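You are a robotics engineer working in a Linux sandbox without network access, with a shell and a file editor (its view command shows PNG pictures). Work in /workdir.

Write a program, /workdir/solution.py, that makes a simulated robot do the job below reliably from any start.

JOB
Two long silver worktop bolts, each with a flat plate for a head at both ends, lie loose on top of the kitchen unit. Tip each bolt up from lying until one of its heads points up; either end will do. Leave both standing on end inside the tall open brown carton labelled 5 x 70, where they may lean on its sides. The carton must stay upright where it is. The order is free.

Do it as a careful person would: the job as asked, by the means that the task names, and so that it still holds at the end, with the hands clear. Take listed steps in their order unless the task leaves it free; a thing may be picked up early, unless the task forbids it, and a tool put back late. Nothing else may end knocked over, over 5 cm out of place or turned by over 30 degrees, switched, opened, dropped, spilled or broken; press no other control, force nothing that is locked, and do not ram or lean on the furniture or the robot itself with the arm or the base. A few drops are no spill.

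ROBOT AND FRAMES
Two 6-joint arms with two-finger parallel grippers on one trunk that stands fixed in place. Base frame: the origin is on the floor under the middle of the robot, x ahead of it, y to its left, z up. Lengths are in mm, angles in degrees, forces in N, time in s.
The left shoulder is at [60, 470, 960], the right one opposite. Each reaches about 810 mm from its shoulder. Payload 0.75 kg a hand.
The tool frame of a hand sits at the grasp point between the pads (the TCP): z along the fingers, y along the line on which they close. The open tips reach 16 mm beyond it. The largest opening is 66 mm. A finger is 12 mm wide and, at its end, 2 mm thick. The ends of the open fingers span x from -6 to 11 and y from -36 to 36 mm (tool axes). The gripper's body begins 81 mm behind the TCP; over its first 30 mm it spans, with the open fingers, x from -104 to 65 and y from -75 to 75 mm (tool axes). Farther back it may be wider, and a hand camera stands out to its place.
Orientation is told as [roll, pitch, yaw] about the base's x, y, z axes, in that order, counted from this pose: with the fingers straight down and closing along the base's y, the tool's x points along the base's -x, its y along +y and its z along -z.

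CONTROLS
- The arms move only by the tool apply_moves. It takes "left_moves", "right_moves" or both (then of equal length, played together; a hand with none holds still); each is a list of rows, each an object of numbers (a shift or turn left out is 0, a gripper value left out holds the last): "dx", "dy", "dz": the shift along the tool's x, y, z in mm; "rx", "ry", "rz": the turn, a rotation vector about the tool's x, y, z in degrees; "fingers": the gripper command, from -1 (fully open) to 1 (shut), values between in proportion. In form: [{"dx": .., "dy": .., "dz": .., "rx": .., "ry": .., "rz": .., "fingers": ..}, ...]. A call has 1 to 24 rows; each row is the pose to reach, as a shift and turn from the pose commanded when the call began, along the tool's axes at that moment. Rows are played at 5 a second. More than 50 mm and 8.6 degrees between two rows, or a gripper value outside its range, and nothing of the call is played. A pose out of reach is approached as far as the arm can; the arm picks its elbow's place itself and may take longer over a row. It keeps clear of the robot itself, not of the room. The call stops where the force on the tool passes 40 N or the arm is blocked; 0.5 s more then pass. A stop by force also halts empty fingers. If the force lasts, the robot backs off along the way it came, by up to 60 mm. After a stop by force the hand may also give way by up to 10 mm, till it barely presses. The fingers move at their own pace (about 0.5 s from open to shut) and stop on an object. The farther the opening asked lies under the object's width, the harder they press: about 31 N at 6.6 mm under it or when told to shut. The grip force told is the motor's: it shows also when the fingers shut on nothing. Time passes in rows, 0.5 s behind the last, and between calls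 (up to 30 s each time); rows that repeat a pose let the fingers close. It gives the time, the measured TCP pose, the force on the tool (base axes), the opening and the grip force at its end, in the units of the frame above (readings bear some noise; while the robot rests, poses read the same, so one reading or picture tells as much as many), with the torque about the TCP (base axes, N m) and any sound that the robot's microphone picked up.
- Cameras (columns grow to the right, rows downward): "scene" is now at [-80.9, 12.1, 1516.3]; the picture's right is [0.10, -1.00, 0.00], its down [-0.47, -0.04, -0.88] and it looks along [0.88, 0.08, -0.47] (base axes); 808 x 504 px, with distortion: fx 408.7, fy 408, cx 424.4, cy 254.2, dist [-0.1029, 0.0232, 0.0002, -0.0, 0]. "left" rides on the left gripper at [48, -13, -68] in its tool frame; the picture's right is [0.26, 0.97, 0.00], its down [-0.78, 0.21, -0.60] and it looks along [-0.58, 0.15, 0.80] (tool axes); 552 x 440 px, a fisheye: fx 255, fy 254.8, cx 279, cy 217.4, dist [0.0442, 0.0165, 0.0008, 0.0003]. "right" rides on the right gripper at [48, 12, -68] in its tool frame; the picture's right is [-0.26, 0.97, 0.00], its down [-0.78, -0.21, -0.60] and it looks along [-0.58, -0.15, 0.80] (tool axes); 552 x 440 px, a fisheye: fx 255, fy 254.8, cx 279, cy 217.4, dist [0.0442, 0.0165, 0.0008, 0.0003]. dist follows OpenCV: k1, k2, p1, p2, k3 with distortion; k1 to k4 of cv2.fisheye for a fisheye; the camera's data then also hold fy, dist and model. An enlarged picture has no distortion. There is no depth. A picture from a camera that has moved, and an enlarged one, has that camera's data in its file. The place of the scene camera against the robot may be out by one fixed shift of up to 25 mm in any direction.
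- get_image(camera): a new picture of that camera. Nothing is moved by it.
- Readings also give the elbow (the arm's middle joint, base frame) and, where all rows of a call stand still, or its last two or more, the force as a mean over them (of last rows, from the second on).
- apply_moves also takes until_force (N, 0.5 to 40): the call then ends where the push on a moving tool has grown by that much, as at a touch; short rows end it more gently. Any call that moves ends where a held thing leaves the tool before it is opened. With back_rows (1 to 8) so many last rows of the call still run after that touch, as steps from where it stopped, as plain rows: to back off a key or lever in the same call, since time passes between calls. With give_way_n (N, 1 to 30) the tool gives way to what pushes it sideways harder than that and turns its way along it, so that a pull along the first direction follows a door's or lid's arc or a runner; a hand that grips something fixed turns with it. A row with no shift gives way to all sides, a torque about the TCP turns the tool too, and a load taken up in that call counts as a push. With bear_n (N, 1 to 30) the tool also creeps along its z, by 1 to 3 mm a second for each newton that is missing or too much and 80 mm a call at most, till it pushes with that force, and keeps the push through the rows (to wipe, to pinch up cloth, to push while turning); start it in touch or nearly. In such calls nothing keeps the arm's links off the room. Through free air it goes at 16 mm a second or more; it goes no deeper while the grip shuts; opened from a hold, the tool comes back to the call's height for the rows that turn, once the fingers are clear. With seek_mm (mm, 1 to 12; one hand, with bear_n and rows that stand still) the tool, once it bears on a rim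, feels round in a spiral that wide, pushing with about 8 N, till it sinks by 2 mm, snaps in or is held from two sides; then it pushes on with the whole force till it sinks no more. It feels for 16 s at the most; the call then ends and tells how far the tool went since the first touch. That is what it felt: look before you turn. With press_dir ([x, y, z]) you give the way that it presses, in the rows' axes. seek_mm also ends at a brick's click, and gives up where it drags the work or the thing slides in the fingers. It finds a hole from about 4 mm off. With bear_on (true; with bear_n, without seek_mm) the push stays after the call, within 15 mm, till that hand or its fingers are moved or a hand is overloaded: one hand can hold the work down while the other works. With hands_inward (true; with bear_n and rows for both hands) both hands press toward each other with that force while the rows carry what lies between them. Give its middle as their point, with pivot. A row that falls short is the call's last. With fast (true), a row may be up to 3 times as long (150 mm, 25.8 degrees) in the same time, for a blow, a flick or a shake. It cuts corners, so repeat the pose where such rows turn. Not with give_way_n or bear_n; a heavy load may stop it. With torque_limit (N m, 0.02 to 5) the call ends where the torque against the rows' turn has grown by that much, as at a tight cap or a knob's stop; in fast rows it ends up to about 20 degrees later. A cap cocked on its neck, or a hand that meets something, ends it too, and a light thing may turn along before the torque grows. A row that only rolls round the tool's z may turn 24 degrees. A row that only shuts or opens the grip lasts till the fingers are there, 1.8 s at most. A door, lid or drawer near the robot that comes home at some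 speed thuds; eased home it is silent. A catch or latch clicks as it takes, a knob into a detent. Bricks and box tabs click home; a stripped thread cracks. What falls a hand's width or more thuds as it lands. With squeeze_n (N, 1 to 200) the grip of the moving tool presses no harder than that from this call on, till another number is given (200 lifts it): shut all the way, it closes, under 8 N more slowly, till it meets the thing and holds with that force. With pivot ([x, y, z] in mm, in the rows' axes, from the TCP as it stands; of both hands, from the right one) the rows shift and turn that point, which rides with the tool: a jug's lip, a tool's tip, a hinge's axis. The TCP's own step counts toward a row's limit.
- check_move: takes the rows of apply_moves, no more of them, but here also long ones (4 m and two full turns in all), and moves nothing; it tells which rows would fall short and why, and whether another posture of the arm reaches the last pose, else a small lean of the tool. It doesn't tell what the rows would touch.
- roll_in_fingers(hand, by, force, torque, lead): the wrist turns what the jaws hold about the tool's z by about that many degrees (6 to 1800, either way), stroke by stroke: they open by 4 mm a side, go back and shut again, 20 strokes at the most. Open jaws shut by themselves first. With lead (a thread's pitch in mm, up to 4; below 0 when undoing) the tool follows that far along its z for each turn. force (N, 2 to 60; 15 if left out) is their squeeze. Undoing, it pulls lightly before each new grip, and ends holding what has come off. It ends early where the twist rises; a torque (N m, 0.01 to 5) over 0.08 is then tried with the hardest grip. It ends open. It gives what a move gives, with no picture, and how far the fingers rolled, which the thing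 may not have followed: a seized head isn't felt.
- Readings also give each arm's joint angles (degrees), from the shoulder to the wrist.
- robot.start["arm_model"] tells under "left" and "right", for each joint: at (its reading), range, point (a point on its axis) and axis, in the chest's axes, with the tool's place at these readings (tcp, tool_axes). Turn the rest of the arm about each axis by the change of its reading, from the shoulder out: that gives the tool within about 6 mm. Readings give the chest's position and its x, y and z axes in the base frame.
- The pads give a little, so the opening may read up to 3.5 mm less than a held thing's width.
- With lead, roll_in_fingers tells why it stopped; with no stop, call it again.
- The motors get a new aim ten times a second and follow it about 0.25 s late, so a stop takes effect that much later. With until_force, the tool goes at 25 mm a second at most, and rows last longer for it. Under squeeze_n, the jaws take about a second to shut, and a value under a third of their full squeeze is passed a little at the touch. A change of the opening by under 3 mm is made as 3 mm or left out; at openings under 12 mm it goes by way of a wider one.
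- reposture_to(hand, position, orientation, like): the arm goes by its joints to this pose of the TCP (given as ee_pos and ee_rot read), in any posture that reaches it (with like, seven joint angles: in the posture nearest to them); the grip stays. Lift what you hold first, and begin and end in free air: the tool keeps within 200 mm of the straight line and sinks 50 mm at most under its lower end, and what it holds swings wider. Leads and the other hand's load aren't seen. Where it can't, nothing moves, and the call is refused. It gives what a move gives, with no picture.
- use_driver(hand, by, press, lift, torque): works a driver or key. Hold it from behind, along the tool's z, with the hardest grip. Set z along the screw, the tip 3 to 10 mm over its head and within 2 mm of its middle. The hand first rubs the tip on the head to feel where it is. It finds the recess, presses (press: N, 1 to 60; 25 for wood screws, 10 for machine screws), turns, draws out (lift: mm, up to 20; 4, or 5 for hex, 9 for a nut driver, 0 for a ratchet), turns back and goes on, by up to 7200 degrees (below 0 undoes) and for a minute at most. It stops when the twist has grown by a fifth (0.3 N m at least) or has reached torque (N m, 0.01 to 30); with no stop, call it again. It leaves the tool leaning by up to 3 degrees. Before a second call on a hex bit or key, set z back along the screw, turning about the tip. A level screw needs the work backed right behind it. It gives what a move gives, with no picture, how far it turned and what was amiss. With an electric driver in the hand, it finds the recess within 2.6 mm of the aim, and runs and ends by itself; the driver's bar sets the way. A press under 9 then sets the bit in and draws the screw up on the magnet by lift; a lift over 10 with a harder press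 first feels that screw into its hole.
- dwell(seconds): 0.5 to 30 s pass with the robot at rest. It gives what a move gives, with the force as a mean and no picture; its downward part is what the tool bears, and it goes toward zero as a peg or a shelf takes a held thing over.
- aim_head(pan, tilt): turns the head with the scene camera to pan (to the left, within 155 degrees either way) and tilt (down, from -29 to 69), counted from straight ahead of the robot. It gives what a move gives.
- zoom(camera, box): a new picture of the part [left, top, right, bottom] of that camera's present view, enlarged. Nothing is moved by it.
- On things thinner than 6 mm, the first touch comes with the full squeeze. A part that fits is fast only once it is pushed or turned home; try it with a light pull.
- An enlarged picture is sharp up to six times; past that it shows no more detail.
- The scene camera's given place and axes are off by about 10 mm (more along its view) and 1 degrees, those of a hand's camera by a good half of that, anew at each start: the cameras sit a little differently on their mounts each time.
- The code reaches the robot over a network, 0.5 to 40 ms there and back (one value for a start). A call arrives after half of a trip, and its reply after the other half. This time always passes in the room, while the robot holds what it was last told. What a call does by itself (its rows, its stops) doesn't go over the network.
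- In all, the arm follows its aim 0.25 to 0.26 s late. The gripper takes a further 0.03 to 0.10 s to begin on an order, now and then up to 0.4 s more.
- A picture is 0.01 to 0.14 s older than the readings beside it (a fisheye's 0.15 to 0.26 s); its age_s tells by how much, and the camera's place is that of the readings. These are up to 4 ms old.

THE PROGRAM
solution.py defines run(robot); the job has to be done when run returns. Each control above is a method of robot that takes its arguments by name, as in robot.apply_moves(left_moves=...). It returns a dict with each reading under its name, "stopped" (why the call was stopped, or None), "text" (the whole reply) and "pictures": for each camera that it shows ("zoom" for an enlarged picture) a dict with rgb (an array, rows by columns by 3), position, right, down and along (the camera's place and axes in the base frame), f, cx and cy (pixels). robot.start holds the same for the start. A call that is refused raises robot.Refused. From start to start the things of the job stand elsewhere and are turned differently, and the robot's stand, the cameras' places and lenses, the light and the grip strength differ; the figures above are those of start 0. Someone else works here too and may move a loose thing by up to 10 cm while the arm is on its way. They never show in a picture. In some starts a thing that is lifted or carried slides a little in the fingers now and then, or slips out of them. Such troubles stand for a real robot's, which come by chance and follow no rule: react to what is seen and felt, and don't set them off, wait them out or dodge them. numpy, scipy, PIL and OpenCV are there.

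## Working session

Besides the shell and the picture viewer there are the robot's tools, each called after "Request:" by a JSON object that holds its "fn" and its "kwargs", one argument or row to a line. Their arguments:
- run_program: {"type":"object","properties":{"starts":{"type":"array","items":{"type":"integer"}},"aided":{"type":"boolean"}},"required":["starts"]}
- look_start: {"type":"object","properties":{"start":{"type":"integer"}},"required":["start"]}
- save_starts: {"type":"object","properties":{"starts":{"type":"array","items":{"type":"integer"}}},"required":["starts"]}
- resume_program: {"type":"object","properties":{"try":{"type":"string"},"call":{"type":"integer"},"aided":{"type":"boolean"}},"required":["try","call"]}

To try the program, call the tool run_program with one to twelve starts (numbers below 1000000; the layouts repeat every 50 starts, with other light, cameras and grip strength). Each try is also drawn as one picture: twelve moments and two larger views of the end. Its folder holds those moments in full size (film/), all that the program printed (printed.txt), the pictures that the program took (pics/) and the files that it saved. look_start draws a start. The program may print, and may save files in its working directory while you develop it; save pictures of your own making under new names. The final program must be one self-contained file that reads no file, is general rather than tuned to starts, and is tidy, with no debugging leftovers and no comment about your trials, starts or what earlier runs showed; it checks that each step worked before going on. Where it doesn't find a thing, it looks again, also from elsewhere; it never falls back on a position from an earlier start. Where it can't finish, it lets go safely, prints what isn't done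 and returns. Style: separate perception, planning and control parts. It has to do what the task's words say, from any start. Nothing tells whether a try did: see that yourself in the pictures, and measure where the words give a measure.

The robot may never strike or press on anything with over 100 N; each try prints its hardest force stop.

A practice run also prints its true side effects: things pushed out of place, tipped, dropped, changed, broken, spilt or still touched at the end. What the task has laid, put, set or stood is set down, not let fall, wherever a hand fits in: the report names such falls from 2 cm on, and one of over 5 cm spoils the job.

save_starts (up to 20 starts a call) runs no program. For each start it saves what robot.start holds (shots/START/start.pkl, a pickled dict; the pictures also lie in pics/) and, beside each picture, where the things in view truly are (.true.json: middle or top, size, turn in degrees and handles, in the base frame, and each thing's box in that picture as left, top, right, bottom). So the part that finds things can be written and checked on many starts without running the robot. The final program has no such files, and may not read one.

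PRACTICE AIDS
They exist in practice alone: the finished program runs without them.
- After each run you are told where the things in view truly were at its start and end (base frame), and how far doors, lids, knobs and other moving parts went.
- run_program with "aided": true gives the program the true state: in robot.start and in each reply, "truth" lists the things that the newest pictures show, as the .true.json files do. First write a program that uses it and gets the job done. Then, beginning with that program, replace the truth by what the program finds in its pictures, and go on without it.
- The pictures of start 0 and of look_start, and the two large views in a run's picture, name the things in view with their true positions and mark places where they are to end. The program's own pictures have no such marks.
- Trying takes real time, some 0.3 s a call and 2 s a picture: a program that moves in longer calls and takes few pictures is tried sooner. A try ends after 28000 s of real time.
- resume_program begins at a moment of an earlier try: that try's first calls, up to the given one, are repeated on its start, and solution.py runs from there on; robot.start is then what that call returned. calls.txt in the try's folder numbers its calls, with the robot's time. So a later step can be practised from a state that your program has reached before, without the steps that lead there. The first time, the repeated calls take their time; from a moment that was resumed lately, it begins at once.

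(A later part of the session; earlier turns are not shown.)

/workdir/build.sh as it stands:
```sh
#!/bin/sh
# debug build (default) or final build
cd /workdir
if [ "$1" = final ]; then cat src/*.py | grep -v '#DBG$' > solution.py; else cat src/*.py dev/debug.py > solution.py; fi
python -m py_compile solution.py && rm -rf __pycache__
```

```bash
cd /workdir && ./build.sh && cat src/e_planning.py
```

```text
# ======================================================================================
# Planning
# ======================================================================================

Pick = namedtuple("Pick", "worth arm bolt end grip")
Placing = namedtuple("Placing", "worth sight side beside above inside down away bolt")
Handover = namedtuple("Handover", "worth bolt grip")

BEST_LEAN = 25.0        # of a hand that takes a stub, outward along the bolt
TIP_HEIGHT = 3.0        # of the fingertips' corner over the surface that a stub lies on
SLANTS = np.array([0, 0.15, 0.3, 0.45])     # of a bolt as it enters the carton
TIPPED = np.array([0.055, 0.08, 0])         # and as it is set down, toward a corner
WALL_ROOM = 6.5         # between the upper plate of a bolt that is set down and the walls
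ROUTE_ROOM = 35.0
AMPLE_REACH = 7.0       # degrees that the joints keep in hand for corrections over the carton


def stub_grip(end, lean=BEST_LEAN, swing=0.0, roll=0.0):
    """The hand's pose in the bolt's frame for a pinch on the stub beyond one plate.

    The hand leans outward with its camera toward the rod. Held so, a bolt can be stood on the
    carton's floor with the fingers still above the rim.
    """
    outward = end * X
    axes = rot(lean * np.cross(Z, outward)) @ np.column_stack([-outward, np.cross(Z, outward), -Z])
    length, low, high = FINGER[0][:3]
    corners = np.array([[low, 0, length], [high, 0, length]]) @ axes.T
    skew = GRIP_OPENING / 2 * abs(np.sin(np.radians(swing)))     # keeps both tips off the plate
    position = ((STUB + skew - corners[1] @ outward) * outward
                + (TIP_HEIGHT - PLATE_HALF[2] - corners[0, 2]) * Z)
    pinch = make_pose(stub_middle(end))
    turn = make_pose(axes=rot(roll * X) @ rot(swing * Z))
    return pinch @ turn @ inv(pinch) @ make_pose(position, axes)


def way_in(bolt, end, grip):
    """The hand's poses on its way to a grip: three to look from, and the grip itself."""
    hand = bolt @ grip
    outward = end * bolt[:3, 0]
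    up = unit((hand[:3, 2] @ outward) * outward - hand[:3, 2])
    steps = np.array([[110, -25], [45, 14], [18, 9], [0, 0]])
    return moved(hand, steps @ [up, outward])


def way_off(bolt, end, grip):
    """The pose of a hand that has let go of a stub and drawn back from it."""
    hand = bolt @ grip
    return moved(hand, 30 * end * bolt[:3, 0] - 40 * hand[:3, 2])


def way_up(bolt, end, grip):
    """The hand's poses as it lifts a bolt and draws it back along its rod."""
    return moved(bolt @ grip, np.array([[12, 2], [30, 5], [70, 25]]) @ [Z, end * bolt[:3, 0]])


def clearance(shape, poses, things):
    """How far a shape, at each of its poses, stays from things (pairs of shape and pose)."""
    least = np.full(poses.shape[:-2], 500.0)
    for other, place in things:
        between = inv(place) @ poses
        least = np.minimum(least, other.distance(carry(between, shape.corners)).min(-1))
        least = np.minimum(least, shape.distance(carry(inv(between), other.wire)).min(-1))
    return least


def pointing(bolts, way):
    """The poses of bolts, turned end for end where their x is against this way."""
    return np.where((bolts[..., :3, 0] @ way)[..., None, None] > 0, bolts, end_for_end(bolts))


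def lowest(shape, poses):
    return carry(poses, shape.corners)[..., 2].min(-1)


def ease(value, least, ample):
    """0 where a value is ample, -1 where it is just enough, and no good at all below that."""
    share = np.minimum((value - least) / (ample - least), 1)
    return np.where(share < 0, -np.inf, -(1 - share) ** 2)


def reach_ease(arm, paths, least):
    """How easily an arm follows each path (poses along the last axis) without a flip."""
    joints = arm.joints_for(paths)
    smooth = np.abs(np.diff(joints, axis=-2)).max((-1, -2)) < 70
    return ease(np.where(smooth, arm.model.margin(joints).min(-1), -1), least, 18)


def hanging_hand(held, end, foot, up, back):
    """Poses of a hand, come from the side back, whose bolt stands on foot and points along up."""
    top = end * held[:3, 0]
    behind = unit(top[2] * top - Z)
    back, up = np.broadcast_arrays(unit(back - (back * up).sum(-1, keepdims=True) * up), up)
    axes = np.stack([back, np.cross(up, back), up], -1) @ [behind, np.cross(top, behind), top]
    return make_pose(foot - axes @ (held[:3, 3] - BOLT_HALF * top), axes)


class Planner:
    """Chooses grips, meeting places and ways, given what is known of the things on the unit."""

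    def __init__(self, arms):
        self.arms = arms
        self.carton, self.head_eyes = None, None
        self.lying, self.standing = [], []
        self.middle = None      # how far ahead the unit's narrow top is, going by the things on it
        self.jams = []          # where a bolt would not go down

    @property
    def table(self):
        return self.carton[2, 3]

    def other(self, arm):
        return next(other for other in self.arms if other is not arm)

    def things(self, but=None):
        bolts = [(BOLT, pose) for pose in self.lying + self.standing if pose is not but]
        return [(CARTON, self.carton)] + bolts

    def next_pick(self, tried):
        """The best way to take up one of the lying bolts, shunning what failed before."""
        picks, onward = [], {}
        for bolt, arm, end in itertools.product(self.lying, self.arms, (1, -1)):
            flat = np.degrees(np.arctan2(-bolt[2, 1], bolt[2, 2]))
            ways = grid((25, 20, 15), (0, -9, 9), (0, -7, 7))       # lean, swing and roll
            grips = [stub_grip(end, *way) for way in ways + [0, 0, flat]]
            paths = np.array([[*way_in(bolt, end, g), *way_up(bolt, end, g)] for g in grips])
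            things = self.things(but=bolt)
            worth = (reach_ease(arm, paths, 4) + ease(clearance(HAND, paths, things).min(-1), 8, 35)
                     + ease(clearance(OPEN_HAND, paths[:, 0], things), 20, 50)
                     - np.abs(ways - [BEST_LEAN, 0, 0]) @ [0.03, 0.04, 0.06])
            for index in np.flatnonzero(np.isfinite(worth)):
                key = (arm.side, end, ways[index, 0])
                if key not in onward:
                    onward[key] = self.onward_worth(arm, inv(stub_grip(end, key[2])), end)
                pick = Pick(0, arm, bolt, end, grips[index])
                again = sum(np.less(gap(bolt @ pick.grip, pose), (15, 4)).all() for pose in tried)
                picks.append(pick._replace(worth=worth[index] + onward[key] - 0.3 * again))
        return max(picks, key=lambda pick: pick.worth, default=None)

    def lift(self, arm, bolt, end, grip):
        """The way up with a bolt: over the middle of the top, as far as reach and room allow."""
        poses, shares = way_up(bolt, end, grip), np.array([0, 0.5, 1])
        aside = (self.middle - (poses @ inv(grip))[:, 0, 3]) * [0, 1, 1]
        paths = moved(poses, np.outer(shares, aside)[..., None] * X)
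        room = np.minimum(clearance(HAND, paths, self.things()),
                          clearance(BOLT, paths @ inv(grip), self.things()))
        return paths[np.argmax(reach_ease(arm, paths, 3) + ease(room.min(1), 6, 20) + 2 * shares)]

    def onward_worth(self, arm, held, end):
        """What the best way on is worth, once a bolt is held so."""
        return max(self.placing(arm, held, end).worth, self.worth_by_other(arm, end), -9)

    def worth_by_other(self, arm, end):
        """What it is worth to pass the bolt to the other hand and let that place it."""
        return self.placing(self.other(arm), inv(stub_grip(-end)), -end).worth - 1.0

    def room_to_walls(self, bolts):
        """How far those parts of bolts that are down in the carton stay from its walls."""
        corners = carry(inv(self.carton) @ bolts, BOLT.corners)
        walls = (CARTON_HALF - CARD - np.abs(corners[..., :2])).min(-1)
        return np.where(corners[..., 2] < CARTON_HEIGHT + 8, walls, 500).min(-1)

    def room_to_standing(self, bolts):
        """How far sinking bolts stay from a standing one, whose plates they cannot get under."""
        return clearance(LEDGES, pointing(bolts, -Z),
                         [(LEDGES, pointing(pose, Z)) for pose in self.standing])

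    def placing(self, arm, held, end, least=AMPLE_REACH, side=None):
        """The best way into the carton for a held bolt, from any side or from near this one.

        The bolt goes in where the mouth is freest, leaning toward the hand if the reach needs
        it, and is set down tipped a little toward a corner, where it then comes to rest.
        """
        best = Placing(-np.inf, *[None] * 8)
        for side in np.arange(0, 360, 10.0) if side is None else side + np.arange(-20, 21, 10.0):
            back = level(side)

            def hand(foot, up):
                return hanging_hand(held, end, carry(self.carton, foot.reshape(-1, 3)).reshape(
                    foot.shape), unit(up @ self.carton[:3, :3].T), back)

            if arm.model.margin(arm.joints_for(hand(CARD * Z, Z))) < -25:
                continue
            spot = self.freest_spot(hand, held)
            for foot, up, worth in self.resting_places(hand, back, held):
                paths = self.ways_down(hand, back, spot, foot, up)
                worth = (worth + reach_ease(arm, paths, least) - 0.6 * SLANTS
                         - 0.3 * (angle_between(back, -X) < 25))
                if worth.max() <= best.worth:
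                    continue
                sight = np.median(self.sight(arm, paths[:, :2], held, self.head_eyes), -1).min(1)
                worth += self.room_ease(paths, held) - np.maximum(0.7 - sight, 0)
                if worth.max() > best.worth:
                    path = paths[worth.argmax()]
                    best = Placing(worth.max(), sight[worth.argmax()], side, path[0], path[1],
                                   path[2:4], path[4:7], path[7:], path[6] @ held)
        return best

    def sight(self, arm, hands, held, eyes):
        """For each pose of a hand and each eye: the share of the held bolt that the eye sees."""
        rod = carry(hands @ held, np.outer(np.linspace(-0.93, 0.93, 15), BOLT_HALF * X))
        rod, eyes = np.broadcast_arrays(rod[..., None, :, :], eyes[:, None])
        hidden = np.zeros(rod.shape[:-1], bool)
        for shape, pose in arm.body(hands) + [(CARTON, self.carton)]:
            back = inv(pose)[..., None, :, :]
            hidden |= shape.hides(carry(back, rod), carry(back, eyes), 3)
        return 1 - hidden.mean(-1)

    def freest_spot(self, hand, held):
        """Where in the mouth the lower plate has the most room (the carton's frame)."""
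        spots = grid(range(-21, 22, 7), range(-14, 15, 7), [110])
        bolts = hand(spots + np.linspace(-12, 24, 7)[:, None, None] * Z, Z) @ held
        room = np.minimum(self.room_to_walls(bolts), self.room_to_standing(bolts)).min(0)
        return spots[np.argmax(room - 0.02 * np.hypot(*spots.T[:2]))] * [1, 1, 0]

    def resting_places(self, hand, back, held):
        """For places by the long walls: a foot, as low as the rim lets it go, a rod, and a worth.

        The first bolt goes to a corner, well tipped so that it stays there. That leaves the most
        room for the second, which takes whatever place is free.
        """
        half = np.abs((inv(self.carton) @ hand(0 * Z, Z) @ held)[:3, :3]) @ PLATE_HALF
        choices = (grid((-1, -0.5, 0, 0.5, 1), (-1, 1), [0], (0.6, 0), (0, 0.09)) if self.standing
                   else grid((-1, 1), (-1, 1), [0], [1], [0]))
        for *place, tip, slant in choices:
            tipped = tip * TIPPED * place
            foot = place * (np.r_[CARTON_HALF - CARD, 0] - half - WALL_ROOM) - 135 * tipped
            feet = foot + np.outer(CARD + np.arange(0, 13, 1.5), Z)
            up = Z + tipped + slant * back @ self.carton[:3, :3]
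            free = clearance(HAND, hand(feet, up), self.things()) > 1.5
            if free.any():
                yield feet[free.argmax()], up, 0.2 * (tip - 1) - 0.06 * free.argmax()

    def ways_down(self, hand, back, spot, foot, up):
        """For each slant: the hand beside, above and in the carton, down, up and away again.

        It rises before it draws back, or its fingers would drag the bolt's top along.
        """
        slanted = Z + SLANTS[:, None, None] * (back @ self.carton[:3, :3])
        feet = spot + (CARTON_HEIGHT - 15) * Z + np.array([[42], [8], [-25]]) * slanted
        entry = hand(feet, slanted)
        shares = np.array([[1], [2], [3]]) / 3
        down = hand(feet[:, 2:] + shares * (foot - feet[:, 2:]), slanted + shares * (up - slanted))
        return np.concatenate([moved(entry[:, :1], 85 * back + 8 * Z), entry, down,
                               moved(down[:, 2:], np.array([16 * Z, 45 * back + 36 * Z]))], 1)

    def farther_in(self, plan, rise):
        """A plan's end anew: up by rise, a little away from the near walls, and down again."""
        corner = np.sign(carry(inv(self.carton), plan.bolt[None, :3, 3])[0]) * [1, 1, 0]
        inward = -4 * self.carton[:3, :3] @ corner
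        down = moved(plan.down[-1], np.array([rise * Z, rise * Z + inward, inward]))
        return plan._replace(down=down, away=moved(plan.away, inward))

    def room_ease(self, paths, held):
        """How easily the hand and its bolt pass the carton and a bolt that stands in it."""
        bolts = paths[:, 1:7] @ held
        walls = self.room_to_walls(bolts)
        hand = clearance(HAND, np.delete(paths, 6, 1), self.things()).min(1)
        flap = clearance(HAND, paths, [(FLAP, self.carton)]).min(1)
        worth = (ease(walls[:, :3].min(1), -2, 10) + ease(walls[:, 3:].min(1), -4, 4)
                 + ease(hand, 3, 12) + ease(flap, 3, 15))
        if self.standing and np.isfinite(worth).any():
            steps = np.linspace(bolts[:, :-1], bolts[:, 1:], 7)     # thin plates slip between few
            worth += 3 * ease(self.room_to_standing(steps).min((0, 2)), -9, 8)
        return worth - sum(gap(bolts[0, -1], jam)[0] < 10 for jam in self.jams)

    def handover(self, giver, held, end):
        """Where to hold a bolt, low over the unit, so that the other hand can take its far end."""
        taker, grip = self.other(giver), stub_grip(-end)
        toward_giver = 90 * np.sign(giver.model.shoulder[1])
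        places = grid((-90, -45, 0), range(-150, 151, 50), (90, 150, 210, 270))
        places += [self.carton[0, 3], 0, self.table]
        turns = [rot((toward_giver + 90 - 90 * end + yaw) * Z) @ rot(tilt * Y)
                 for yaw in (-30, 0, 30) for tilt in (-15, 0, 15)]
        axes = np.array([rot(-roll * np.sign(turn[1, 0]) * turn[:, 0]) @ turn
                         for turn in turns for roll in (0, 25, 50, 75)])
        bolts = make_pose(places[:, None], axes).reshape(-1, 4, 4)
        taking = bolts[:, None] @ way_in(np.eye(4), -end, grip)
        giving = bolts[:, None] @ np.array([inv(held), way_off(np.eye(4), end, inv(held))])
        worth = (reach_ease(taker, taking, 5) + reach_ease(giver, giving, 5)
                 + (bolts[:, 0, 3] - self.carton[0, 3]) / 150 - (bolts[:, 2, 3] - self.table) / 400)
        order = np.argsort(-worth)[:400]
        hands = np.concatenate([taking[order], giving[order]], 1)
        room = np.minimum(self.room_for(HAND, hands).min(1), self.room_for(BOLT, bolts[order]))
        worth = worth[order] + ease(room, 30, 60)
        return Handover(worth.max(), bolts[order[worth.argmax()]], grip)

    def laying(self, arm, held, end, places):
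        """The hand's way down with a bolt, however it hangs, to where a bolt has lain; or None.

        The bolt's free end touches first, and the hand then sinks in an arc round that end.
        """
        best, things = (-np.inf, None), self.things()
        ways = grid((0, 180), (0, -9, 9), (0, -20, 20), (25, 20, 15, 30))
        for place, (turn, askew, along, lean) in itertools.product(places, ways):
            bolt = make_pose(np.r_[place[:2, 3], self.table + PLATE_HALF[1]] + along * place[:3, 0],
                             rot((heading(place[:3, 0]) + turn + askew) * Z))
            hand, outward = bolt @ stub_grip(end, lean), end * bolt[:3, 0]
            droop = end * (hand @ held)[2, 0]
            sag = np.arcsin(np.clip(droop, 0, 1)) * np.linspace(1, 0, 6)
            arc = moved(hand, 1.8 * BOLT_HALF * np.c_[np.sin(sag), np.cos(sag) - 1] @ [Z, outward])
            path = np.vstack([moved(arc[:1], 50 * Z), arc, moved(arc[-1:], 70 * Z + 20 * outward)])
            worth = (reach_ease(arm, path, 2) - abs(along) / 100 - abs(askew) / 50
                     - abs(droop) + 4 * min(droop, 0))
            if worth > best[0]:
                room = min(clearance(HAND, path, things).min(), clearance(BOLT, bolt, things))
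                best = max(best, (worth + ease(room, 10, 35), path), key=lambda way: way[0])
        return best[1]

    def lookout(self, arm, lens, tried):
        """The pose from which a hand's camera best sees into the carton, and what it is worth.

        Standpoints near those that were tried count for less.
        """
        spots = np.array([far * unit(level(side) * slope + Z) for far in (160, 210, 260)
                          for slope in (0.15, 0.4, 0.8) for side in range(0, 360, 30)])
        eyes = carry(self.carton, spots + CARTON_HEIGHT * Z)
        x, y, z = spots.T
        worth = (-np.hypot(x, y + 20) / z - z / 400 - 0.5 * (y > 0.12 * z)
                 - sum(np.linalg.norm(eyes - eye, axis=1) < 45 for eye in tried))
        rim = box_corners([*-CARTON_HALF, 100], [*CARTON_HALF, CARTON_HEIGHT])
        return self.camera_pose(arm, lens, eyes, worth, carry(self.carton, rim))

    def watch_post(self, arm, lens, held, plan):
        """The pose from which a hand's camera best sees the other hand put its bolt in."""
        placer = self.other(arm)
        hands = np.array([plan.beside, plan.above, plan.down[-1], plan.away[-1]])
        spots = np.array([far * level(side) + rise * Z for far in (240, 320, 400, 480)
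                          for rise in (190, 260, 330) for side in range(0, 360, 15)])
        eyes = self.carton[:3, 3] + spots
        worth = (ease(self.sight(placer, hands[:2], held, eyes).min(0), 0.45, 0.85)
                 - np.linalg.norm(spots, axis=1) / 600)
        plates = carry(hands[:2] @ held, BOLT.corners[:16:4])
        scene = np.vstack([carry(self.carton, MOUTH.corners), *plates])
        bodies = [part for hand in hands for part in placer.body(hand)]
        return self.camera_pose(arm, lens, eyes, worth, scene, bodies)

    def camera_pose(self, arm, lens, eyes, worths, target, bodies=()):
        """The best pose of a hand that has its camera at one of these eyes, with target in view.

        The lens is the camera's view in the tool frame. Bodies are given a wide berth.
        """
        toward = heading(self.carton[:3, 3] - arm.model.shoulder)
        angles = grid(toward + np.arange(-30, 31, 30), (110, 130, 150), range(-150, 151, 30))
        axes = Rotation.from_euler("ZYZ", angles, degrees=True).as_matrix()
        poses = make_pose(eyes[:, None] - axes @ lens.eye, axes).reshape(-1, 4, 4)
        joints = arm.joints_for(poses)
        worth = (worths.repeat(len(axes)) + ease(arm.model.margin(joints), 5, 15)
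                 - np.abs(joints - arm.aim).max(1) / 600)
        poses, worth = poses[np.argsort(-worth)[:6000]], -np.sort(-worth)[:6000]
        local = carry(inv(poses), target)
        seen = lens.inside(lens.project(local), 35) & lens.unblocked(local)
        worth += ease(seen.mean(1), 0.7, 1)
        poses, worth = poses[np.argsort(-worth)[:400]], -np.sort(-worth)[:400]
        worth += (ease(self.room_for(OPEN_HAND, poses), 25, 45)
                  + ease(clearance(OPEN_HAND, poses, bodies), 50, 90))
        return worth.max(), poses[worth.argmax()]

    def room_for(self, shape, poses, more=()):
        """How far a shape stays from the known things, some more, and the unit's top."""
        return np.minimum(clearance(shape, poses, self.things() + list(more)),
                          lowest(shape, poses) - self.table + 15)

    def route(self, arm, goal, held=None, more=()):
        """Joint angles to pass through on the way to goal, clear of the things and the unit."""
        more = [*self.other(arm).body(), *more]
        detours = grid((0, -20, 20), (0, -15, -30, -45), (0, -20, 20), [0], (0, -35), [0])
        best = -np.inf, None
        for detour in sorted(detours, key=np.linalg.norm):
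            stations = arm.aim + np.outer([0, 0.2, 0.8, 1], goal - arm.aim)
            stations[1:3] = np.clip(stations[1:3] + detour, arm.model.low + 3, arm.model.high - 3)
            path = np.vstack([np.linspace(a, b, 14) for a, b in zip(stations, stations[1:])])
            forearms, hands = (moved(link, arm.shift) for link in arm.model.links(path))
            rooms = [self.room_for(OPEN_HAND if held is None else HAND, hands, more),
                     clearance(FOREARM, forearms, [(CARTON, self.carton)]) - 10,
                     *([] if held is None else [self.room_for(BOLT, hands @ held, more)])]
            spare = min((room - min(ROUTE_ROOM, room[0] - 2, room[-1] - 2)).min() for room in rooms)
            spare = min(spare, arm.model.margin(path[1:-1]).min() + 3)
            if spare > best[0]:
                best = spare, stations[1:]
            if spare >= 0:
                break
        if best[0] < -15:
            raise Setback(f"the {arm.side} arm has no clear way")
        return best[1]
```

```bash
cd /workdir && cat src/f_control.py src/d_sight.py
```

```text
# ======================================================================================
# Control
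# ======================================================================================

TOOL_DOWN = np.diag([-1.0, 1.0, -1.0])
JOINT_FRICTION = np.array([0.17, 0.9, 0.5, 0.25, 0.25, 0.25])   # the lead that gets a joint going
JOINT_SAG = np.array([0.0, -0.7, 0.15, 0.0, 0.0, 0.0])          # the lead that bears its weight


class Arm:
    """One soft arm. Its pose is what it reads, put right by what the cameras last saw."""

    def __init__(self, robot, side):
        self.robot, self.side = robot, side
        self.model = Kinematics(robot.start, side)
        self.shift, self.twist = np.zeros(3), np.zeros(3)
        self.trim = np.zeros(6)
        self.fingers = -1.0
        self.note(robot.start)
        self.command, self.aim, self.home = self.reading, self.joints, self.joints

    def note(self, reply):
        """Take the arm's readings from a reply of the robot."""
        axes = Rotation.from_euler("xyz", reply[f"{self.side}_ee_rot"], degrees=True).as_matrix()
        self.reading = make_pose(reply[f"{self.side}_ee_pos"], axes @ TOOL_DOWN)
        self.opening = reply[f"{self.side}_grip_width"]

    @property
    def joints(self):
        return self.model.joints(self.reading)

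    @property
    def pose(self):
        return moved(self.reading, self.shift, self.twist)

    def correct(self, pose):
        """Take it that the hand truly is at this pose."""
        self.shift, self.twist = np.split(offset(pose, self.reading), 2)

    def joints_for(self, poses):
        return self.model.joints(moved(poses, -self.shift, -self.twist))

    def body(self, poses=None):
        """The hand and the forearm (pairs of shape and pose): now, or with the hand at poses."""
        hand, poses = (hand_shape(self.opening), self.pose) if poses is None else (HAND, poses)
        forearms = self.model.links(self.joints_for(poses))[0]
        return [(hand, poses), (FOREARM, moved(forearms, self.shift))]

    def play(self, commands):
        """Send command poses as rows, split so that none is too long."""
        poses = []
        for last, pose in zip([self.command] + commands, commands):
            parts = int(max(np.divide(gap(pose, last), (48, 8.3)))) + 1
            poses += [blend(last, pose, (k + 1) / parts) for k in range(parts)]
        for first in range(0, len(poses), 24):
            steps = inv(self.command) @ np.array(poses[first:first + 24])
            rows = [dict(zip(("dx", "dy", "dz", "rx", "ry", "rz", "fingers"),
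                             map(float, (*step[:3, 3], *rotvec(step[:3, :3]), self.fingers))))
                    for step in steps]
            reply = self.robot.apply_moves(**{f"{self.side}_moves": rows})
            self.note(reply)
            if reply["stopped"] or "out of reach" in reply["text"]:
                print("   t", reply["clock"], self.reading[:3, 3], "" if reply["stopped"] else [l for l in reply["text"].splitlines() if "reach" in l]) #DBG
                self.command, self.aim = self.reading, self.joints
                why = reply["stopped"] or "out of reach"
                raise Setback(f"the {self.side} arm stopped short: {why}")
            self.command = poses[first + len(rows) - 1]

    def follow(self, path):
        """Run through joint angles. Each joint's command leads by its friction on the way."""
        leads, lead = [], np.zeros(6)
        for step in np.diff([self.aim, *path], axis=0):
            lead = np.clip(lead + 8 * step, -JOINT_FRICTION, JOINT_FRICTION)
            leads.append(lead)
        self.aim = path[-1]
        joints = np.vstack([np.add(path, leads), self.aim + lead, self.aim + lead, self.aim])
        self.play(list(self.model.pose(joints + self.trim + JOINT_SAG)))
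        LOG.append((self.side, path, self.trim.copy(), lead, self.joints)) #DBG

    def swing(self, stations):
        """Go through these joint angles, all joints moving evenly from one to the next."""
        shares = np.linspace(0, 1, 100)[:, None]
        path = np.vstack([a + shares * (b - a) for a, b in zip([self.aim, *stations], stations)])
        poses = self.model.pose(path)
        efforts = [max(np.divide(gap(a, b), (28, 7))) for a, b in zip(poses, poses[1:])]
        done = np.cumsum([0] + efforts)
        marks = np.linspace(0, done[-1], int(done[-1]) + 2)[1:-1]
        self.follow([*path[np.searchsorted(done, marks)], path[-1]])

    def glide(self, *poses, step=15.0):
        """Go in straight lines through these poses, by so many millimetres a row."""
        path, start = [], moved(self.model.pose(self.aim), self.shift, self.twist)
        for pose in poses:
            rows = int(max(np.divide(gap(pose, start), (step, step / 3)))) + 1
            path += [blend(start, pose, (k + 1) / rows) for k in range(rows)]
            start = pose
        path = self.joints_for(np.array(path))
        if np.abs(np.diff([self.aim, *path], axis=0)).max() > 60:
            raise Setback(f"the {self.side} wrist would have to flip")
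        self.follow(path)

    def is_there(self, within):
        return np.less(gap(self.reading, self.model.pose(self.aim)), (within, 1.5)).all()

    def settle(self, within=1.5):
        """Trim the command till the arm reads what it aims at. A trim that fails is forgotten."""
        trim = self.trim
        for _ in range(3):
            if self.is_there(within):
                break
            goal, self.aim = self.aim, self.joints
            self.trim = self.trim + 0.5 * (goal - self.aim)
            self.follow([goal])
        if not self.is_there(3):
            self.trim = trim

    def relax(self):
        """Stop pressing on whatever the hand has met."""
        self.aim = self.joints
        self.follow([self.aim])

    def set_down(self, pose):
        """Go down to a pose without pressing there. True if the hand is stopped on the way."""
        try:
            self.glide(pose, step=6)
        except Setback:
            return True
        self.relax()
        return False

    def open_on_the_way(self, opening):
        """Set the opening that the fingers take during the next move."""
        self.fingers = 1 - 2 * opening / FULL_OPENING

    def grip(self, opening):
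        """Open or shut the fingers where the hand is."""
        self.open_on_the_way(opening)
        self.play([self.command] * 4)

    @property
    def pinches(self):
        """Whether the shut fingers have a rod between them."""
        return self.fingers > 0.9 and ROD_RADIUS < self.opening < 3 * ROD_RADIUS


# ======================================================================================
# Perception: working the cameras
# ======================================================================================

HEAD_TILT = 36.0
HEAD_RADIUS = 119.0     # the head's camera sits so far off its axis, so panning shifts it
STANDPOINTS = (0, -40, 40)      # pans, counted from the carton

Doubt = namedtuple("Doubt", "shift turns least_views", defaults=(0,))     # about a held bolt


class Cameras:
    """Takes pictures and finds things in them.

    All places are told as the scene camera sees them with the head turned to the carton.
    """

    def __init__(self, robot, arms):
        self.robot, self.arms = robot, arms
        self.pan, self.anchored = 0.0, False
        self.turned, self.wide = None, {}
        self.lenses, self.mounts = {}, {}
        for arm in arms:
            lens = View(robot.start["pictures"][arm.side])
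            lens.pose = self.mounts[arm] = inv(arm.reading) @ lens.pose
            lens.pose = fit_camera_mount(lens)
            lens.blockers = [(Shape(finger_corners(FULL_OPENING)), np.eye(4), 1.0)]
            self.lenses[arm] = lens

    def zoom(self, camera, wide, points, border):
        """An enlarged view round some points, which the wide view tells where to find."""
        pixels, pad = wide.project(points), border * wide.scale(points.mean(0))
        box = np.r_[np.clip(pixels.min(0) - pad, 0, wide.size - 40),
                    np.clip(pixels.max(0) + pad, 40, wide.size)]
        return View(self.robot.zoom(camera=camera, box=[int(v) for v in box])["pictures"]["zoom"])

    def scene(self, aside=0.0, points=None, border=25.0):
        """The scene camera's view, whole or round some points, with the head turned aside."""
        pan = self.pan + aside
        reply = (self.robot.dwell(seconds=0.5) if pan == self.turned
                 else self.robot.aim_head(pan=pan, tilt=HEAD_TILT))
        self.turned = pan
        for arm in self.arms:
            arm.note(reply)
        if points is None or pan not in self.wide:
            self.wide[pan] = View(self.robot.get_image(camera="scene")["pictures"]["scene"])
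        view = self.wide[pan]
        if points is not None:
            view = self.zoom("scene", view, points, border)
        view.blockers = [(shape, pose, 1.0) for arm in self.arms for shape, pose in arm.body()]
        return view

    @property
    def head_eyes(self):
        """Where the scene camera is at each of its standpoints."""
        swings = level(self.pan + np.array(STANDPOINTS)) - level(self.pan)
        return self.wide[self.pan].eye + HEAD_RADIUS * swings

    def hand(self, arm, points=None, border=0.0, others=()):
        """A hand camera's whole view, or the part round some points, all in the tool frame."""
        lens = self.lenses[arm]
        if points is None:
            view = View(self.robot.get_image(camera=arm.side)["pictures"][arm.side])
            arm.reading = view.pose @ inv(self.mounts[arm])
        else:
            view = self.zoom(arm.side, lens, points, border)
        view.reframe(lens.pose @ inv(arm.reading @ self.mounts[arm]))
        view.blockers = [(Shape(finger_corners(arm.opening)), np.eye(4), 1.0)]
        view.blockers += [(shape, inv(arm.pose) @ pose, 2.0) for shape, pose in others]
        return view

    def carton_near(self, pose, aside=0.0):
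        """The carton's pose, if it stands near this one, however turned; else None."""
        for border in (70, 25):
            view = self.scene(aside, carry(pose, CARTON.corners), border)
            fit = fit_carton(view, pose[:3, 3])
            fit = fit and refit(CARTON, [view], fit.pose, 12, 3)
            note("carton", fit, [view], CARTON) #DBG
            if not fit or fit.score < SURE:
                return None
            pose = fit.pose
        return upright(pose) if fit.score > CLEAR else None

    def carton_still_at(self, pose):
        """The carton's pose, if it is within a little of this one; else None."""
        view = self.scene(0, carry(pose, CARTON.corners), 40)
        fit = refit(CARTON, [view], pose, 20, 4)
        note("carton again", fit, [view], CARTON, pose) #DBG
        return upright(fit.pose) if fit.score > CLEAR and fit.count > 80 else None

    def find_carton(self):
        """Look for the carton all over, from several standpoints."""
        for aside in STANDPOINTS:
            for guess in guess_cartons(self.scene(aside))[:3]:
                if not self.anchored:
                    self.pan = round(heading(guess[:3, 3] - self.wide[self.turned].eye))
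                pose = self.carton_near(guess)
                if pose is not None:
                    self.anchored = True
                    return pose
        raise Setback("the carton is not to be seen")

    def unit_top(self, carton, points, border, aside=0.0, fix=np.eye(4)):
        """The scene camera's view round some points on the unit, its camera put right by fix."""
        view = self.scene(aside, carry(inv(fix), points), border)
        view.pose = fix @ view.pose
        view.blockers.append((CARTON, carton, 2.0))
        return view

    def lying_bolt_at(self, pose, carton, aside=0.0, fix=np.eye(4)):
        """The pose of a lying bolt, if a close look shows it at about this one; else None."""
        view = self.unit_top(carton, carry(pose, BOLT.corners), 25, aside, fix)
        fit = refit_lying_bolt(view, pose)
        note("lying", fit, [view], BOLT) #DBG
        if fit.support < LYING_SUPPORT:
            return None
        roll = 90 * round(np.degrees(np.arctan2(fit.pose[2, 1], fit.pose[2, 2])) / 90)
        return make_pose(fit.pose[:3, 3], rot(heading(fit.pose[:3, 0]) * Z) @ rot(roll * X))

    def bolt_has_gone(self, pose, carton):
        """Whether the place of a lying bolt is in sight, and the bolt no longer there."""
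        view = self.unit_top(carton, carry(pose, BOLT.corners), 25)
        fit = refit_lying_bolt(view, pose)
        note("still lying", fit, [view], BOLT) #DBG
        return fit.count > 80 and fit.score < SURE + 0.05

    def find_lying_bolts(self, carton, known, wanted):
        """Look where bolts were known to lie; for those still wanted, search the unit's top."""
        found = [self.lying_bolt_at(pose, carton) for pose in known]
        found = [pose for pose in found if pose is not None]
        for aside in STANDPOINTS:
            if len(found) >= wanted:
                break
            fix = np.eye(4)
            if aside:
                fix = camera_fix(self.scene(aside, carry(carton, CARTON.corners)), carton)
            for along in () if fix is None else (200, -200, 0, 440, -440):
                if len(found) < wanted:
                    found += self.search(carton[:3, 3] + along * Y, found, carton, aside, fix)
        return found

    def search(self, centre, found, carton, aside, fix):
        """A list of the one bolt, or none, that lies round centre and has not been found yet."""
        patch = centre + box_corners([-150, -200, 0], [150, 200, 0])
        view = self.unit_top(carton, patch, 10, aside, fix)
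        looked = list(found)
        for fit in fit_lying_bolts(view, centre, 140)[:4]:
            if fit.score > CHANCE + 0.05 and all(gap(fit.pose, pose)[0] > 18 for pose in looked):
                looked.append(fit.pose)
                pose = self.lying_bolt_at(fit.pose, carton, aside, fix)
                if pose is not None and all(gap(pose, other)[0] > 12 for other in found):
                    return [pose]
        return []

    def bolt_before_hand(self, arm, bolt, end, shift, turn, others=()):
        """Put the arm's pose right by where its camera sees a bolt that it is about to take."""
        views = [self.hand(arm, others=others)]
        expected = inv(arm.pose) @ bolt
        span = np.outer([end, -end if shift > 10 else -0.1 * end], BOLT_HALF * X)
        views.append(self.hand(arm, carry(expected, span), 18 + shift, others))
        fit = refit(BOLT, views, expected, shift, turn, PLATE_X[end] * X)
        if shift > 10:
            fit = refit(BOLT, views, fit.pose, 20, 5, PLATE_X[end] * X)
        note("before hand", fit, views, BOLT, expected) #DBG
        if fit.score < LIKELY:
            raise Setback("the bolt is not where it was")
        arm.correct(bolt @ inv(fit.pose))

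    def bolt_in_hand(self, arm, held, end, others=()):
        """The pose of the held bolt in the tool frame."""
        near_half = carry(held, np.outer([end, 0], BOLT_HALF * X))
        views = [self.hand(arm, others=others), self.hand(arm, near_half, 22, others)]
        fit = fit_held_bolt(views, held, end)
        note("in hand", fit, views, BOLT, held) #DBG
        if fit.score < SURE:
            raise Setback("the bolt is not to be seen in the hand")
        return fit.pose

    def carton_before_hand(self, arm, carton, others):
        """Put the arm's pose right by where its camera sees the carton, from the side."""
        views = [self.hand(arm, others=others)]
        expected = inv(arm.pose) @ carton
        views.append(self.hand(arm, carry(expected, CARTON.corners), 60, others))
        fit = refit(CARTON, views, expected, 59, 5, 100 * Z)
        fit = refit(CARTON, views, fit.pose, 12, 5, 100 * Z)
        note("carton before hand", fit, views, CARTON, expected) #DBG
        if fit.score < SURE:
            raise Setback("the carton is not to be seen from the other hand")
        arm.correct(carton @ inv(fit.pose))

    def bolt_over_carton(self, arm, held, end, carton, doubt, watcher=None):
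        """The pose of a held bolt against the carton, or None if it doesn't show well enough.

        It is seen from the head's standpoints and by the watching hand, if there is one.
        """
        shift, turns, least_views = doubt
        bolt = arm.pose @ held
        points = np.vstack([carry(bolt, BOLT.corners), carry(carton, CARTON.corners)])
        looks = [self.scene(aside, points, 18 + shift) for aside in STANDPOINTS[::-1]]
        if watcher:
            before_hand = carry(inv(watcher.pose), points)
            looks.append(self.hand(watcher, before_hand, 12 + shift, arm.body()))
            looks[-1].reframe(watcher.pose)
        views = []
        for view in looks:
            fix = camera_fix(view, carton)
            if fix is not None:
                view.pose = fix @ view.pose
                view.blockers.append((CARTON, carton, 1.0))
                views.append(view)
        if not views:
            raise Setback("the carton is not to be seen where it was")
        shown = {view: view.shows(view.outline(BOLT, bolt)[0]).sum() for view in views}
        print("   shown", [int(n) for n in shown.values()]) #DBG
        if sum(count > 40 for count in shown.values()) < least_views:
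            return None
        views.sort(key=shown.get)
        fit = max((refit(BOLT, views, bolt, shift, turn, PLATE_X[end] * X) for turn in turns),
                  key=lambda fit: fit.support)
        note("stereo", fit, views, BOLT, bolt) #DBG
        return fit.pose if fit.score > SURE and fit.count > 60 else None

    def bolts_in_carton(self, arm, carton, most):
        """The poses of the bolts that stand in the carton, as a hand's camera sees from above."""
        views = [self.hand(arm)]
        fit = fit_carton_from_above(views, inv(arm.pose) @ carton)
        note("peek", fit, views, CARTON, inv(arm.pose) @ carton) #DBG
        if not fit or fit.score < SURE:
            raise Setback("the carton is not to be seen from above")
        mouth = box_corners([*-CARTON_HALF, CARTON_HEIGHT], [*CARTON_HALF, BOLT_HALF * 2])
        views.append(self.hand(arm, carry(fit.pose, mouth), 4))
        fit = Fit(CARTON, views, fit.pose, [2, 2, 2, 1, 1, 1], pivot=CARTON_HEIGHT * Z)
        arm.correct(carton @ inv(fit.pose))
        views[-1].reframe(arm.pose)
        view = views[-1].from_above(carton[:3, 3] + 135 * Z, 55, 4.5)
        view.blockers.append((CARTON, carton, 0.5))
        return standing_bolts(view, carton, most)
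```

Request:
{"fn": "run_program", "kwargs": {
  "starts": [100,106,107,112,113,114,115,116,117,118,119,120],
  "aided": true
}}

```text
start 100: the program ran to its end; ended at 361 s after 242 calls; force stops 0; side effects: none; picture: runs/024_start100/film.png
truly, at the start (base frame, mm): worktop bolt middle [463.0, -225.0, 953.0], turned 76.0 degrees; open box of five by seventy screws middle [487.0, 10.0, 1047.0], turned 133.0 degrees; worktop bolt middle [502.0, 154.0, 953.0], turned -103.0 degrees; brass screw middle [470.0, -339.0, 949.0], turned -90.0 degrees
truly, at the end (base frame, mm): worktop bolt middle [481.0, 36.0, 1021.0], turned 106.0 degrees; open box of five by seventy screws middle [487.0, 10.0, 1047.0], turned 133.0 degrees; worktop bolt middle [509.0, 2.0, 1021.0], turned 175.0 degrees; brass screw middle [470.0, -339.0, 949.0], turned -90.0 degrees
truly, parts that move: hob unit top drawer slides from 0 (shut) to 400 (open) mm: 0 at the start, 0 to 0 on the way, 0 at the end; east base cupboard right door turns from 0 (shut) to 100 (open) degrees: 0 at the start, 0 to 0 on the way, 0 at the end
t30 Setback: the bolt is not where it was.
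t71 Setback: the left arm stopped short: stopped in row 5 (left hand): the held thing left the tool; the commanded
t361 Both bolts stand in the carton.

start 106: the program ran to its end; ended at 373 s after 242 calls; force stops 0; side effects: none; picture: runs/024_start106/film.png
truly, at the start (base frame, mm): worktop bolt middle [357.0, -222.0, 953.0], turned 103.0 degrees; open box of five by seventy screws middle [396.0, -72.0, 1047.0], turned 115.0 degrees; worktop bolt middle [338.0, 70.0, 954.0], turned -89.0 degrees; brass screw middle [370.0, -447.0, 949.0], turned -90.0 degrees; hob unit top drawer middle [467.0, 642.0, 817.0], slid to 0.0 (shut 0.0, open 400.0)
truly, at the end (base frame, mm): worktop bolt middle [400.0, -85.0, 1019.0], turned -86.0 degrees; open box of five by seventy screws middle [396.0, -72.0, 1047.0], turned 115.0 degrees; worktop bolt middle [416.0, -87.0, 1021.0], turned 154.0 degrees; brass screw middle [370.0, -447.0, 949.0], turned -90.0 degrees; hob unit top drawer middle [467.0, 642.0, 817.0], slid to 0.0 (shut 0.0, open 400.0)
truly, parts that move: hob unit top drawer slides from 0 (shut) to 400 (open) mm: 0 at the start, 0 to 0 on the way, 0 at the end; east base cupboard left door turns from 0 (shut) to 100 (open) degrees: 0 at the start, 0 to 0 on the way, 0 at the end; east base cupboard right door turns from 0 (shut) to 100 (open) degrees: 0 at the start, 0 to 0 on the way, 0 at the end
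t48 Setback: the left arm stopped short: stopped in row 5 (left hand): the held thing left the tool; the commanded
t373 Both bolts stand in the carton.

start 107: the program ran to its end; ended at 342 s after 241 calls; force stops 0; side effects: none; picture: runs/024_start107/film.png
truly, at the start (base frame, mm): worktop bolt middle [459.0, -184.0, 953.0], turned 102.0 degrees; open box of five by seventy screws middle [474.0, -1.0, 1047.0], turned 87.0 degrees; worktop bolt middle [495.0, 168.0, 953.0], turned 102.0 degrees; brass screw middle [470.0, -312.0, 949.0], turned -90.0 degrees
truly, at the end (base frame, mm): worktop bolt middle [470.0, -28.0, 1021.0], turned 22.0 degrees; open box of five by seventy screws middle [474.0, -1.0, 1047.0], turned 87.0 degrees; worktop bolt middle [486.0, 23.0, 1021.0], turned 43.0 degrees; brass screw middle [470.0, -312.0, 949.0], turned -90.0 degrees
truly, parts that move: east base cupboard right door turns from 0 (shut) to 100 (open) degrees: 0 at the start, 0 to 0 on the way, 0 at the end; east base cupboard left door turns from 0 (shut) to 100 (open) degrees: 0 at the start, 0 to 0 on the way, 0 at the end
t54 Setback: the right arm stopped short: stopped in row 8 (right hand): the held thing left the tool; the command
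t102 Setback: the right arm stopped short: stopped in row 6 (right hand): the held thing left the tool; the command
t206 Setback: DEBUG count fell short
t342 Both bolts stand in the carton.

start 112: the program ran to its end; ended at 713 s after 527 calls; force stops 0; side effects: none; picture: runs/024_start112/film.png
truly, at the start (base frame, mm): worktop bolt middle [440.0, -186.0, 953.0], turned -109.0 degrees; open box of five by seventy screws middle [432.0, 42.0, 1047.0], turned 34.0 degrees; worktop bolt middle [421.0, 207.0, 953.0], turned 115.0 degrees; brass screw middle [420.0, -386.0, 949.0], turned -90.0 degrees
truly, at the end (base frame, mm): worktop bolt middle [455.0, 45.0, 1021.0], turned -10.0 degrees; open box of five by seventy screws middle [432.0, 42.0, 1047.0], turned 34.0 degrees; worktop bolt middle [432.0, 255.0, 950.0], turned 115.0 degrees; brass screw middle [420.0, -386.0, 949.0], turned -90.0 degrees
truly, parts that move: east base cupboard right door turns from 0 (shut) to 100 (open) degrees: 0 at the start, 0 to 0 on the way, 0 at the end; hob unit top drawer slides from 0 (shut) to 400 (open) mm: 0 at the start, 0 to 0 on the way, 0 at the end
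t171 Setback: the left arm stopped short: stopped in row 11 (left hand): the held thing left the tool; the commande
t210 Setback: the left arm stopped short: stopped in row 8 (left hand): the held thing left the tool; the commanded
t273 Setback: the bolt has been moved.
t336 Setback: the bolt has been moved.
t399 Setback: the bolt has been moved.
t459 Setback: the bolt has been moved.
t518 Setback: the bolt has been moved.
t579 Setback: the bolt has been moved.
t643 Setback: the bolt has been moved.
t708 Setback: the bolt has been moved.
t713 Not done: 1 of 2 bolts stand in the carton.

start 113: the program ran to its end; ended at 248 s after 158 calls; force stops 0; side effects: none; picture: runs/024_start113/film.png
truly, at the start (base frame, mm): worktop bolt middle [428.0, -118.0, 953.0], turned 98.0 degrees; open box of five by seventy screws middle [413.0, 33.0, 1048.0], turned -63.0 degrees; worktop bolt middle [419.0, 225.0, 953.0], turned 76.0 degrees; brass screw middle [420.0, -289.0, 949.0], turned -90.0 degrees
truly, at the end (base frame, mm): worktop bolt middle [398.0, 47.0, 1022.0], turned -2.0 degrees; open box of five by seventy screws middle [413.0, 33.0, 1048.0], turned -63.0 degrees; worktop bolt middle [416.0, 12.0, 1021.0], turned -122.0 degrees; brass screw middle [420.0, -289.0, 949.0], turned -90.0 degrees
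truly, parts that move: east base cupboard left door turns from 0 (shut) to 100 (open) degrees: 0 at the start, 0 to 0 on the way, 0 at the end; east base cupboard right door turns from 0 (shut) to 100 (open) degrees: 0 at the start, 0 to 0 on the way, 0 at the end
t248 Both bolts stand in the carton.

start 114: the program ran to its end; ended at 314 s after 206 calls; force stops 0; side effects: none; picture: runs/024_start114/film.png
truly, at the start (base frame, mm): worktop bolt middle [448.0, -198.0, 953.0], turned 96.0 degrees; open box of five by seventy screws middle [413.0, -37.0, 1048.0], turned 114.0 degrees; worktop bolt middle [429.0, 107.0, 953.0], turned 52.0 degrees; brass screw middle [420.0, -342.0, 949.0], turned -90.0 degrees
truly, at the end (base frame, mm): worktop bolt middle [415.0, -12.0, 1022.0], turned 76.0 degrees; open box of five by seventy screws middle [413.0, -36.0, 1048.0], turned 114.0 degrees; worktop bolt middle [432.0, -53.0, 1021.0], turned -17.0 degrees; brass screw middle [420.0, -342.0, 949.0], turned -90.0 degrees
truly, parts that move: east base cupboard left door turns from 0 (shut) to 100 (open) degrees: 0 at the start, 0 to 0 on the way, 0 at the end; east base cupboard right door turns from 0 (shut) to 100 (open) degrees: 0 at the start, 0 to 0 on the way, 0 at the end
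t138 Setback: the bolt is not where it was.
t314 Both bolts stand in the carton.

start 115: the program ran to its end; ended at 250 s after 157 calls; force stops 0; side effects: none; picture: runs/024_start115/film.png
truly, at the start (base frame, mm): worktop bolt middle [405.0, -221.0, 953.0], turned 89.0 degrees; open box of five by seventy screws middle [373.0, 15.0, 1048.0], turned -61.0 degrees; worktop bolt middle [362.0, 158.0, 953.0], turned 69.0 degrees; brass screw middle [370.0, -316.0, 949.0], turned -90.0 degrees; hob unit top drawer middle [467.0, 642.0, 817.0], slid to 0.0 (shut 0.0, open 400.0)
truly, at the end (base frame, mm): worktop bolt middle [349.0, 20.0, 1022.0], turned -6.0 degrees; open box of five by seventy screws middle [372.0, 13.0, 1048.0], turned -61.0 degrees; worktop bolt middle [375.0, -10.0, 1021.0], turned -117.0 degrees; brass screw middle [370.0, -316.0, 949.0], turned -90.0 degrees; hob unit top drawer middle [467.0, 642.0, 817.0], slid to 0.0 (shut 0.0, open 400.0)
truly, parts that move: hob unit top drawer slides from 0 (shut) to 400 (open) mm: 0 at the start, 0 to 0 on the way, 0 at the end; east base cupboard right door turns from 0 (shut) to 100 (open) degrees: 0 at the start, 0 to 0 on the way, 0 at the end
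t51 Setback: the bolt has slid in the fingers.
t250 Both bolts stand in the carton.

start 116: the program ran to its end; ended at 305 s after 187 calls; force stops 0; side effects: none; picture: runs/024_start116/film.png
truly, at the start (base frame, mm): worktop bolt middle [416.0, -109.0, 953.0], turned 118.0 degrees; open box of five by seventy screws middle [445.0, 49.0, 1047.0], turned -90.0 degrees; worktop bolt middle [407.0, 311.0, 953.0], turned 75.0 degrees; brass screw middle [420.0, -301.0, 949.0], turned -90.0 degrees
truly, at the end (base frame, mm): worktop bolt middle [436.0, 69.0, 1021.0], turned -43.0 degrees; open box of five by seventy screws middle [445.0, 49.0, 1047.0], turned -90.0 degrees; worktop bolt middle [437.0, 28.0, 1021.0], turned -149.0 degrees; brass screw middle [420.0, -301.0, 949.0], turned -90.0 degrees
truly, parts that move: hob unit top drawer slides from 0 (shut) to 400 (open) mm: 0 at the start, 0 to 0 on the way, 0 at the end; east base cupboard right door turns from 0 (shut) to 100 (open) degrees: 0 at the start, 0 to 0 on the way, 0 at the end
t143 Setback: the bolt is not where it was.
t305 Both bolts stand in the carton.

start 117: the program ran to its end; ended at 295 s after 185 calls; force stops 0; side effects: none; picture: runs/024_start117/film.png
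truly, at the start (base frame, mm): worktop bolt middle [369.0, -414.0, 953.0], turned 94.0 degrees; open box of five by seventy screws middle [373.0, -200.0, 1047.0], turned 179.0 degrees; worktop bolt middle [363.0, -72.0, 954.0], turned 121.0 degrees; brass screw middle [370.0, -552.0, 949.0], turned -90.0 degrees; hob unit top drawer middle [467.0, 592.0, 817.0], slid to 0.0 (shut 0.0, open 400.0)
truly, at the end (base frame, mm): worktop bolt middle [351.0, -192.0, 1021.0], turned -50.0 degrees; open box of five by seventy screws middle [373.0, -200.0, 1047.0], turned 179.0 degrees; worktop bolt middle [391.0, -184.0, 1021.0], turned 54.0 degrees; brass screw middle [370.0, -552.0, 949.0], turned -90.0 degrees; hob unit top drawer middle [467.0, 592.0, 817.0], slid to 0.0 (shut 0.0, open 400.0)
truly, parts that move: hob unit top drawer slides from 0 (shut) to 400 (open) mm: 0 at the start, 0 to 0 on the way, 0 at the end; east base cupboard right door turns from 0 (shut) to 100 (open) degrees: 0 at the start, 0 to 0 on the way, 0 at the end; east base cupboard left door turns from 0 (shut) to 100 (open) degrees: 0 at the start, 0 to 0 on the way, 0 at the end
t140 Setback: the bolt is not where it was.
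t295 Both bolts stand in the carton.

start 118: the program ran to its end; ended at 468 s after 314 calls; force stops 0; side effects: none; picture: runs/024_start118/film.png
truly, at the start (base frame, mm): worktop bolt middle [435.0, -144.0, 953.0], turned -129.0 degrees; open box of five by seventy screws middle [429.0, 25.0, 1047.0], turned 157.0 degrees; worktop bolt middle [404.0, 271.0, 953.0], turned 79.0 degrees; brass screw middle [420.0, -299.0, 949.0], turned -90.0 degrees
truly, at the end (base frame, mm): worktop bolt middle [423.0, 44.0, 1021.0], turned -67.0 degrees; open box of five by seventy screws middle [429.0, 25.0, 1047.0], turned 157.0 degrees; worktop bolt middle [443.0, 17.0, 1021.0], turned -77.0 degrees; brass screw middle [420.0, -299.0, 949.0], turned -90.0 degrees
truly, parts that move: east base cupboard left door turns from 0 (shut) to 100 (open) degrees: 0 at the start, 0 to 0 on the way, 0 at the end; east base cupboard right door turns from 0 (shut) to 100 (open) degrees: 0 at the start, 0 to 0 on the way, 0 at the end
t158 Setback: the bolt is not where it was.
t215 Setback: the right arm stopped short: stopped in row 6 (right hand): the held thing left the tool; the command
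t330 Setback: the fingers did not get hold of the stub.
t468 Both bolts stand in the carton.

start 119: the program ran to its end; ended at 242 s after 154 calls; force stops 0; side effects: none; picture: runs/024_start119/film.png
truly, at the start (base frame, mm): worktop bolt middle [460.0, -139.0, 953.0], turned -83.0 degrees; open box of five by seventy screws middle [438.0, 54.0, 1047.0], turned -40.0 degrees; worktop bolt middle [422.0, 199.0, 953.0], turned 56.0 degrees; brass screw middle [420.0, -271.0, 949.0], turned -90.0 degrees
truly, at the end (base frame, mm): worktop bolt middle [442.0, 29.0, 1021.0], turned -103.0 degrees; open box of five by seventy screws middle [438.0, 54.0, 1047.0], turned -39.0 degrees; worktop bolt middle [413.0, 62.0, 1021.0], turned -158.0 degrees; brass screw middle [420.0, -271.0, 949.0], turned -90.0 degrees
truly, parts that move: east base cupboard right door turns from 0 (shut) to 100 (open) degrees: 0 at the start, 0 to 0 on the way, 0 at the end
t242 Both bolts stand in the carton.

start 120: the program ran to its end; ended at 255 s after 156 calls; force stops 0; side effects: none; picture: runs/024_start120/film.png
truly, at the start (base frame, mm): worktop bolt middle [406.0, -217.0, 954.0], turned 111.0 degrees; open box of five by seventy screws middle [449.0, -41.0, 1047.0], turned -103.0 degrees; worktop bolt middle [438.0, 195.0, 953.0], turned -117.0 degrees; brass screw middle [420.0, -383.0, 949.0], turned -90.0 degrees
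truly, at the end (base frame, mm): worktop bolt middle [435.0, -63.0, 1021.0], turned 21.0 degrees; open box of five by seventy screws middle [449.0, -41.0, 1047.0], turned -103.0 degrees; worktop bolt middle [444.0, -19.0, 1021.0], turned -46.0 degrees; brass screw middle [420.0, -383.0, 949.0], turned -90.0 degrees
truly, parts that move: east base cupboard right door turns from 0 (shut) to 100 (open) degrees: 0 at the start, 0 to 0 on the way, 0 at the end; east base cupboard left door turns from 0 (shut) to 100 (open) degrees: 0 at the start, 0 to 0 on the way, 0 at the end
t255 Both bolts stand in the carton.
```

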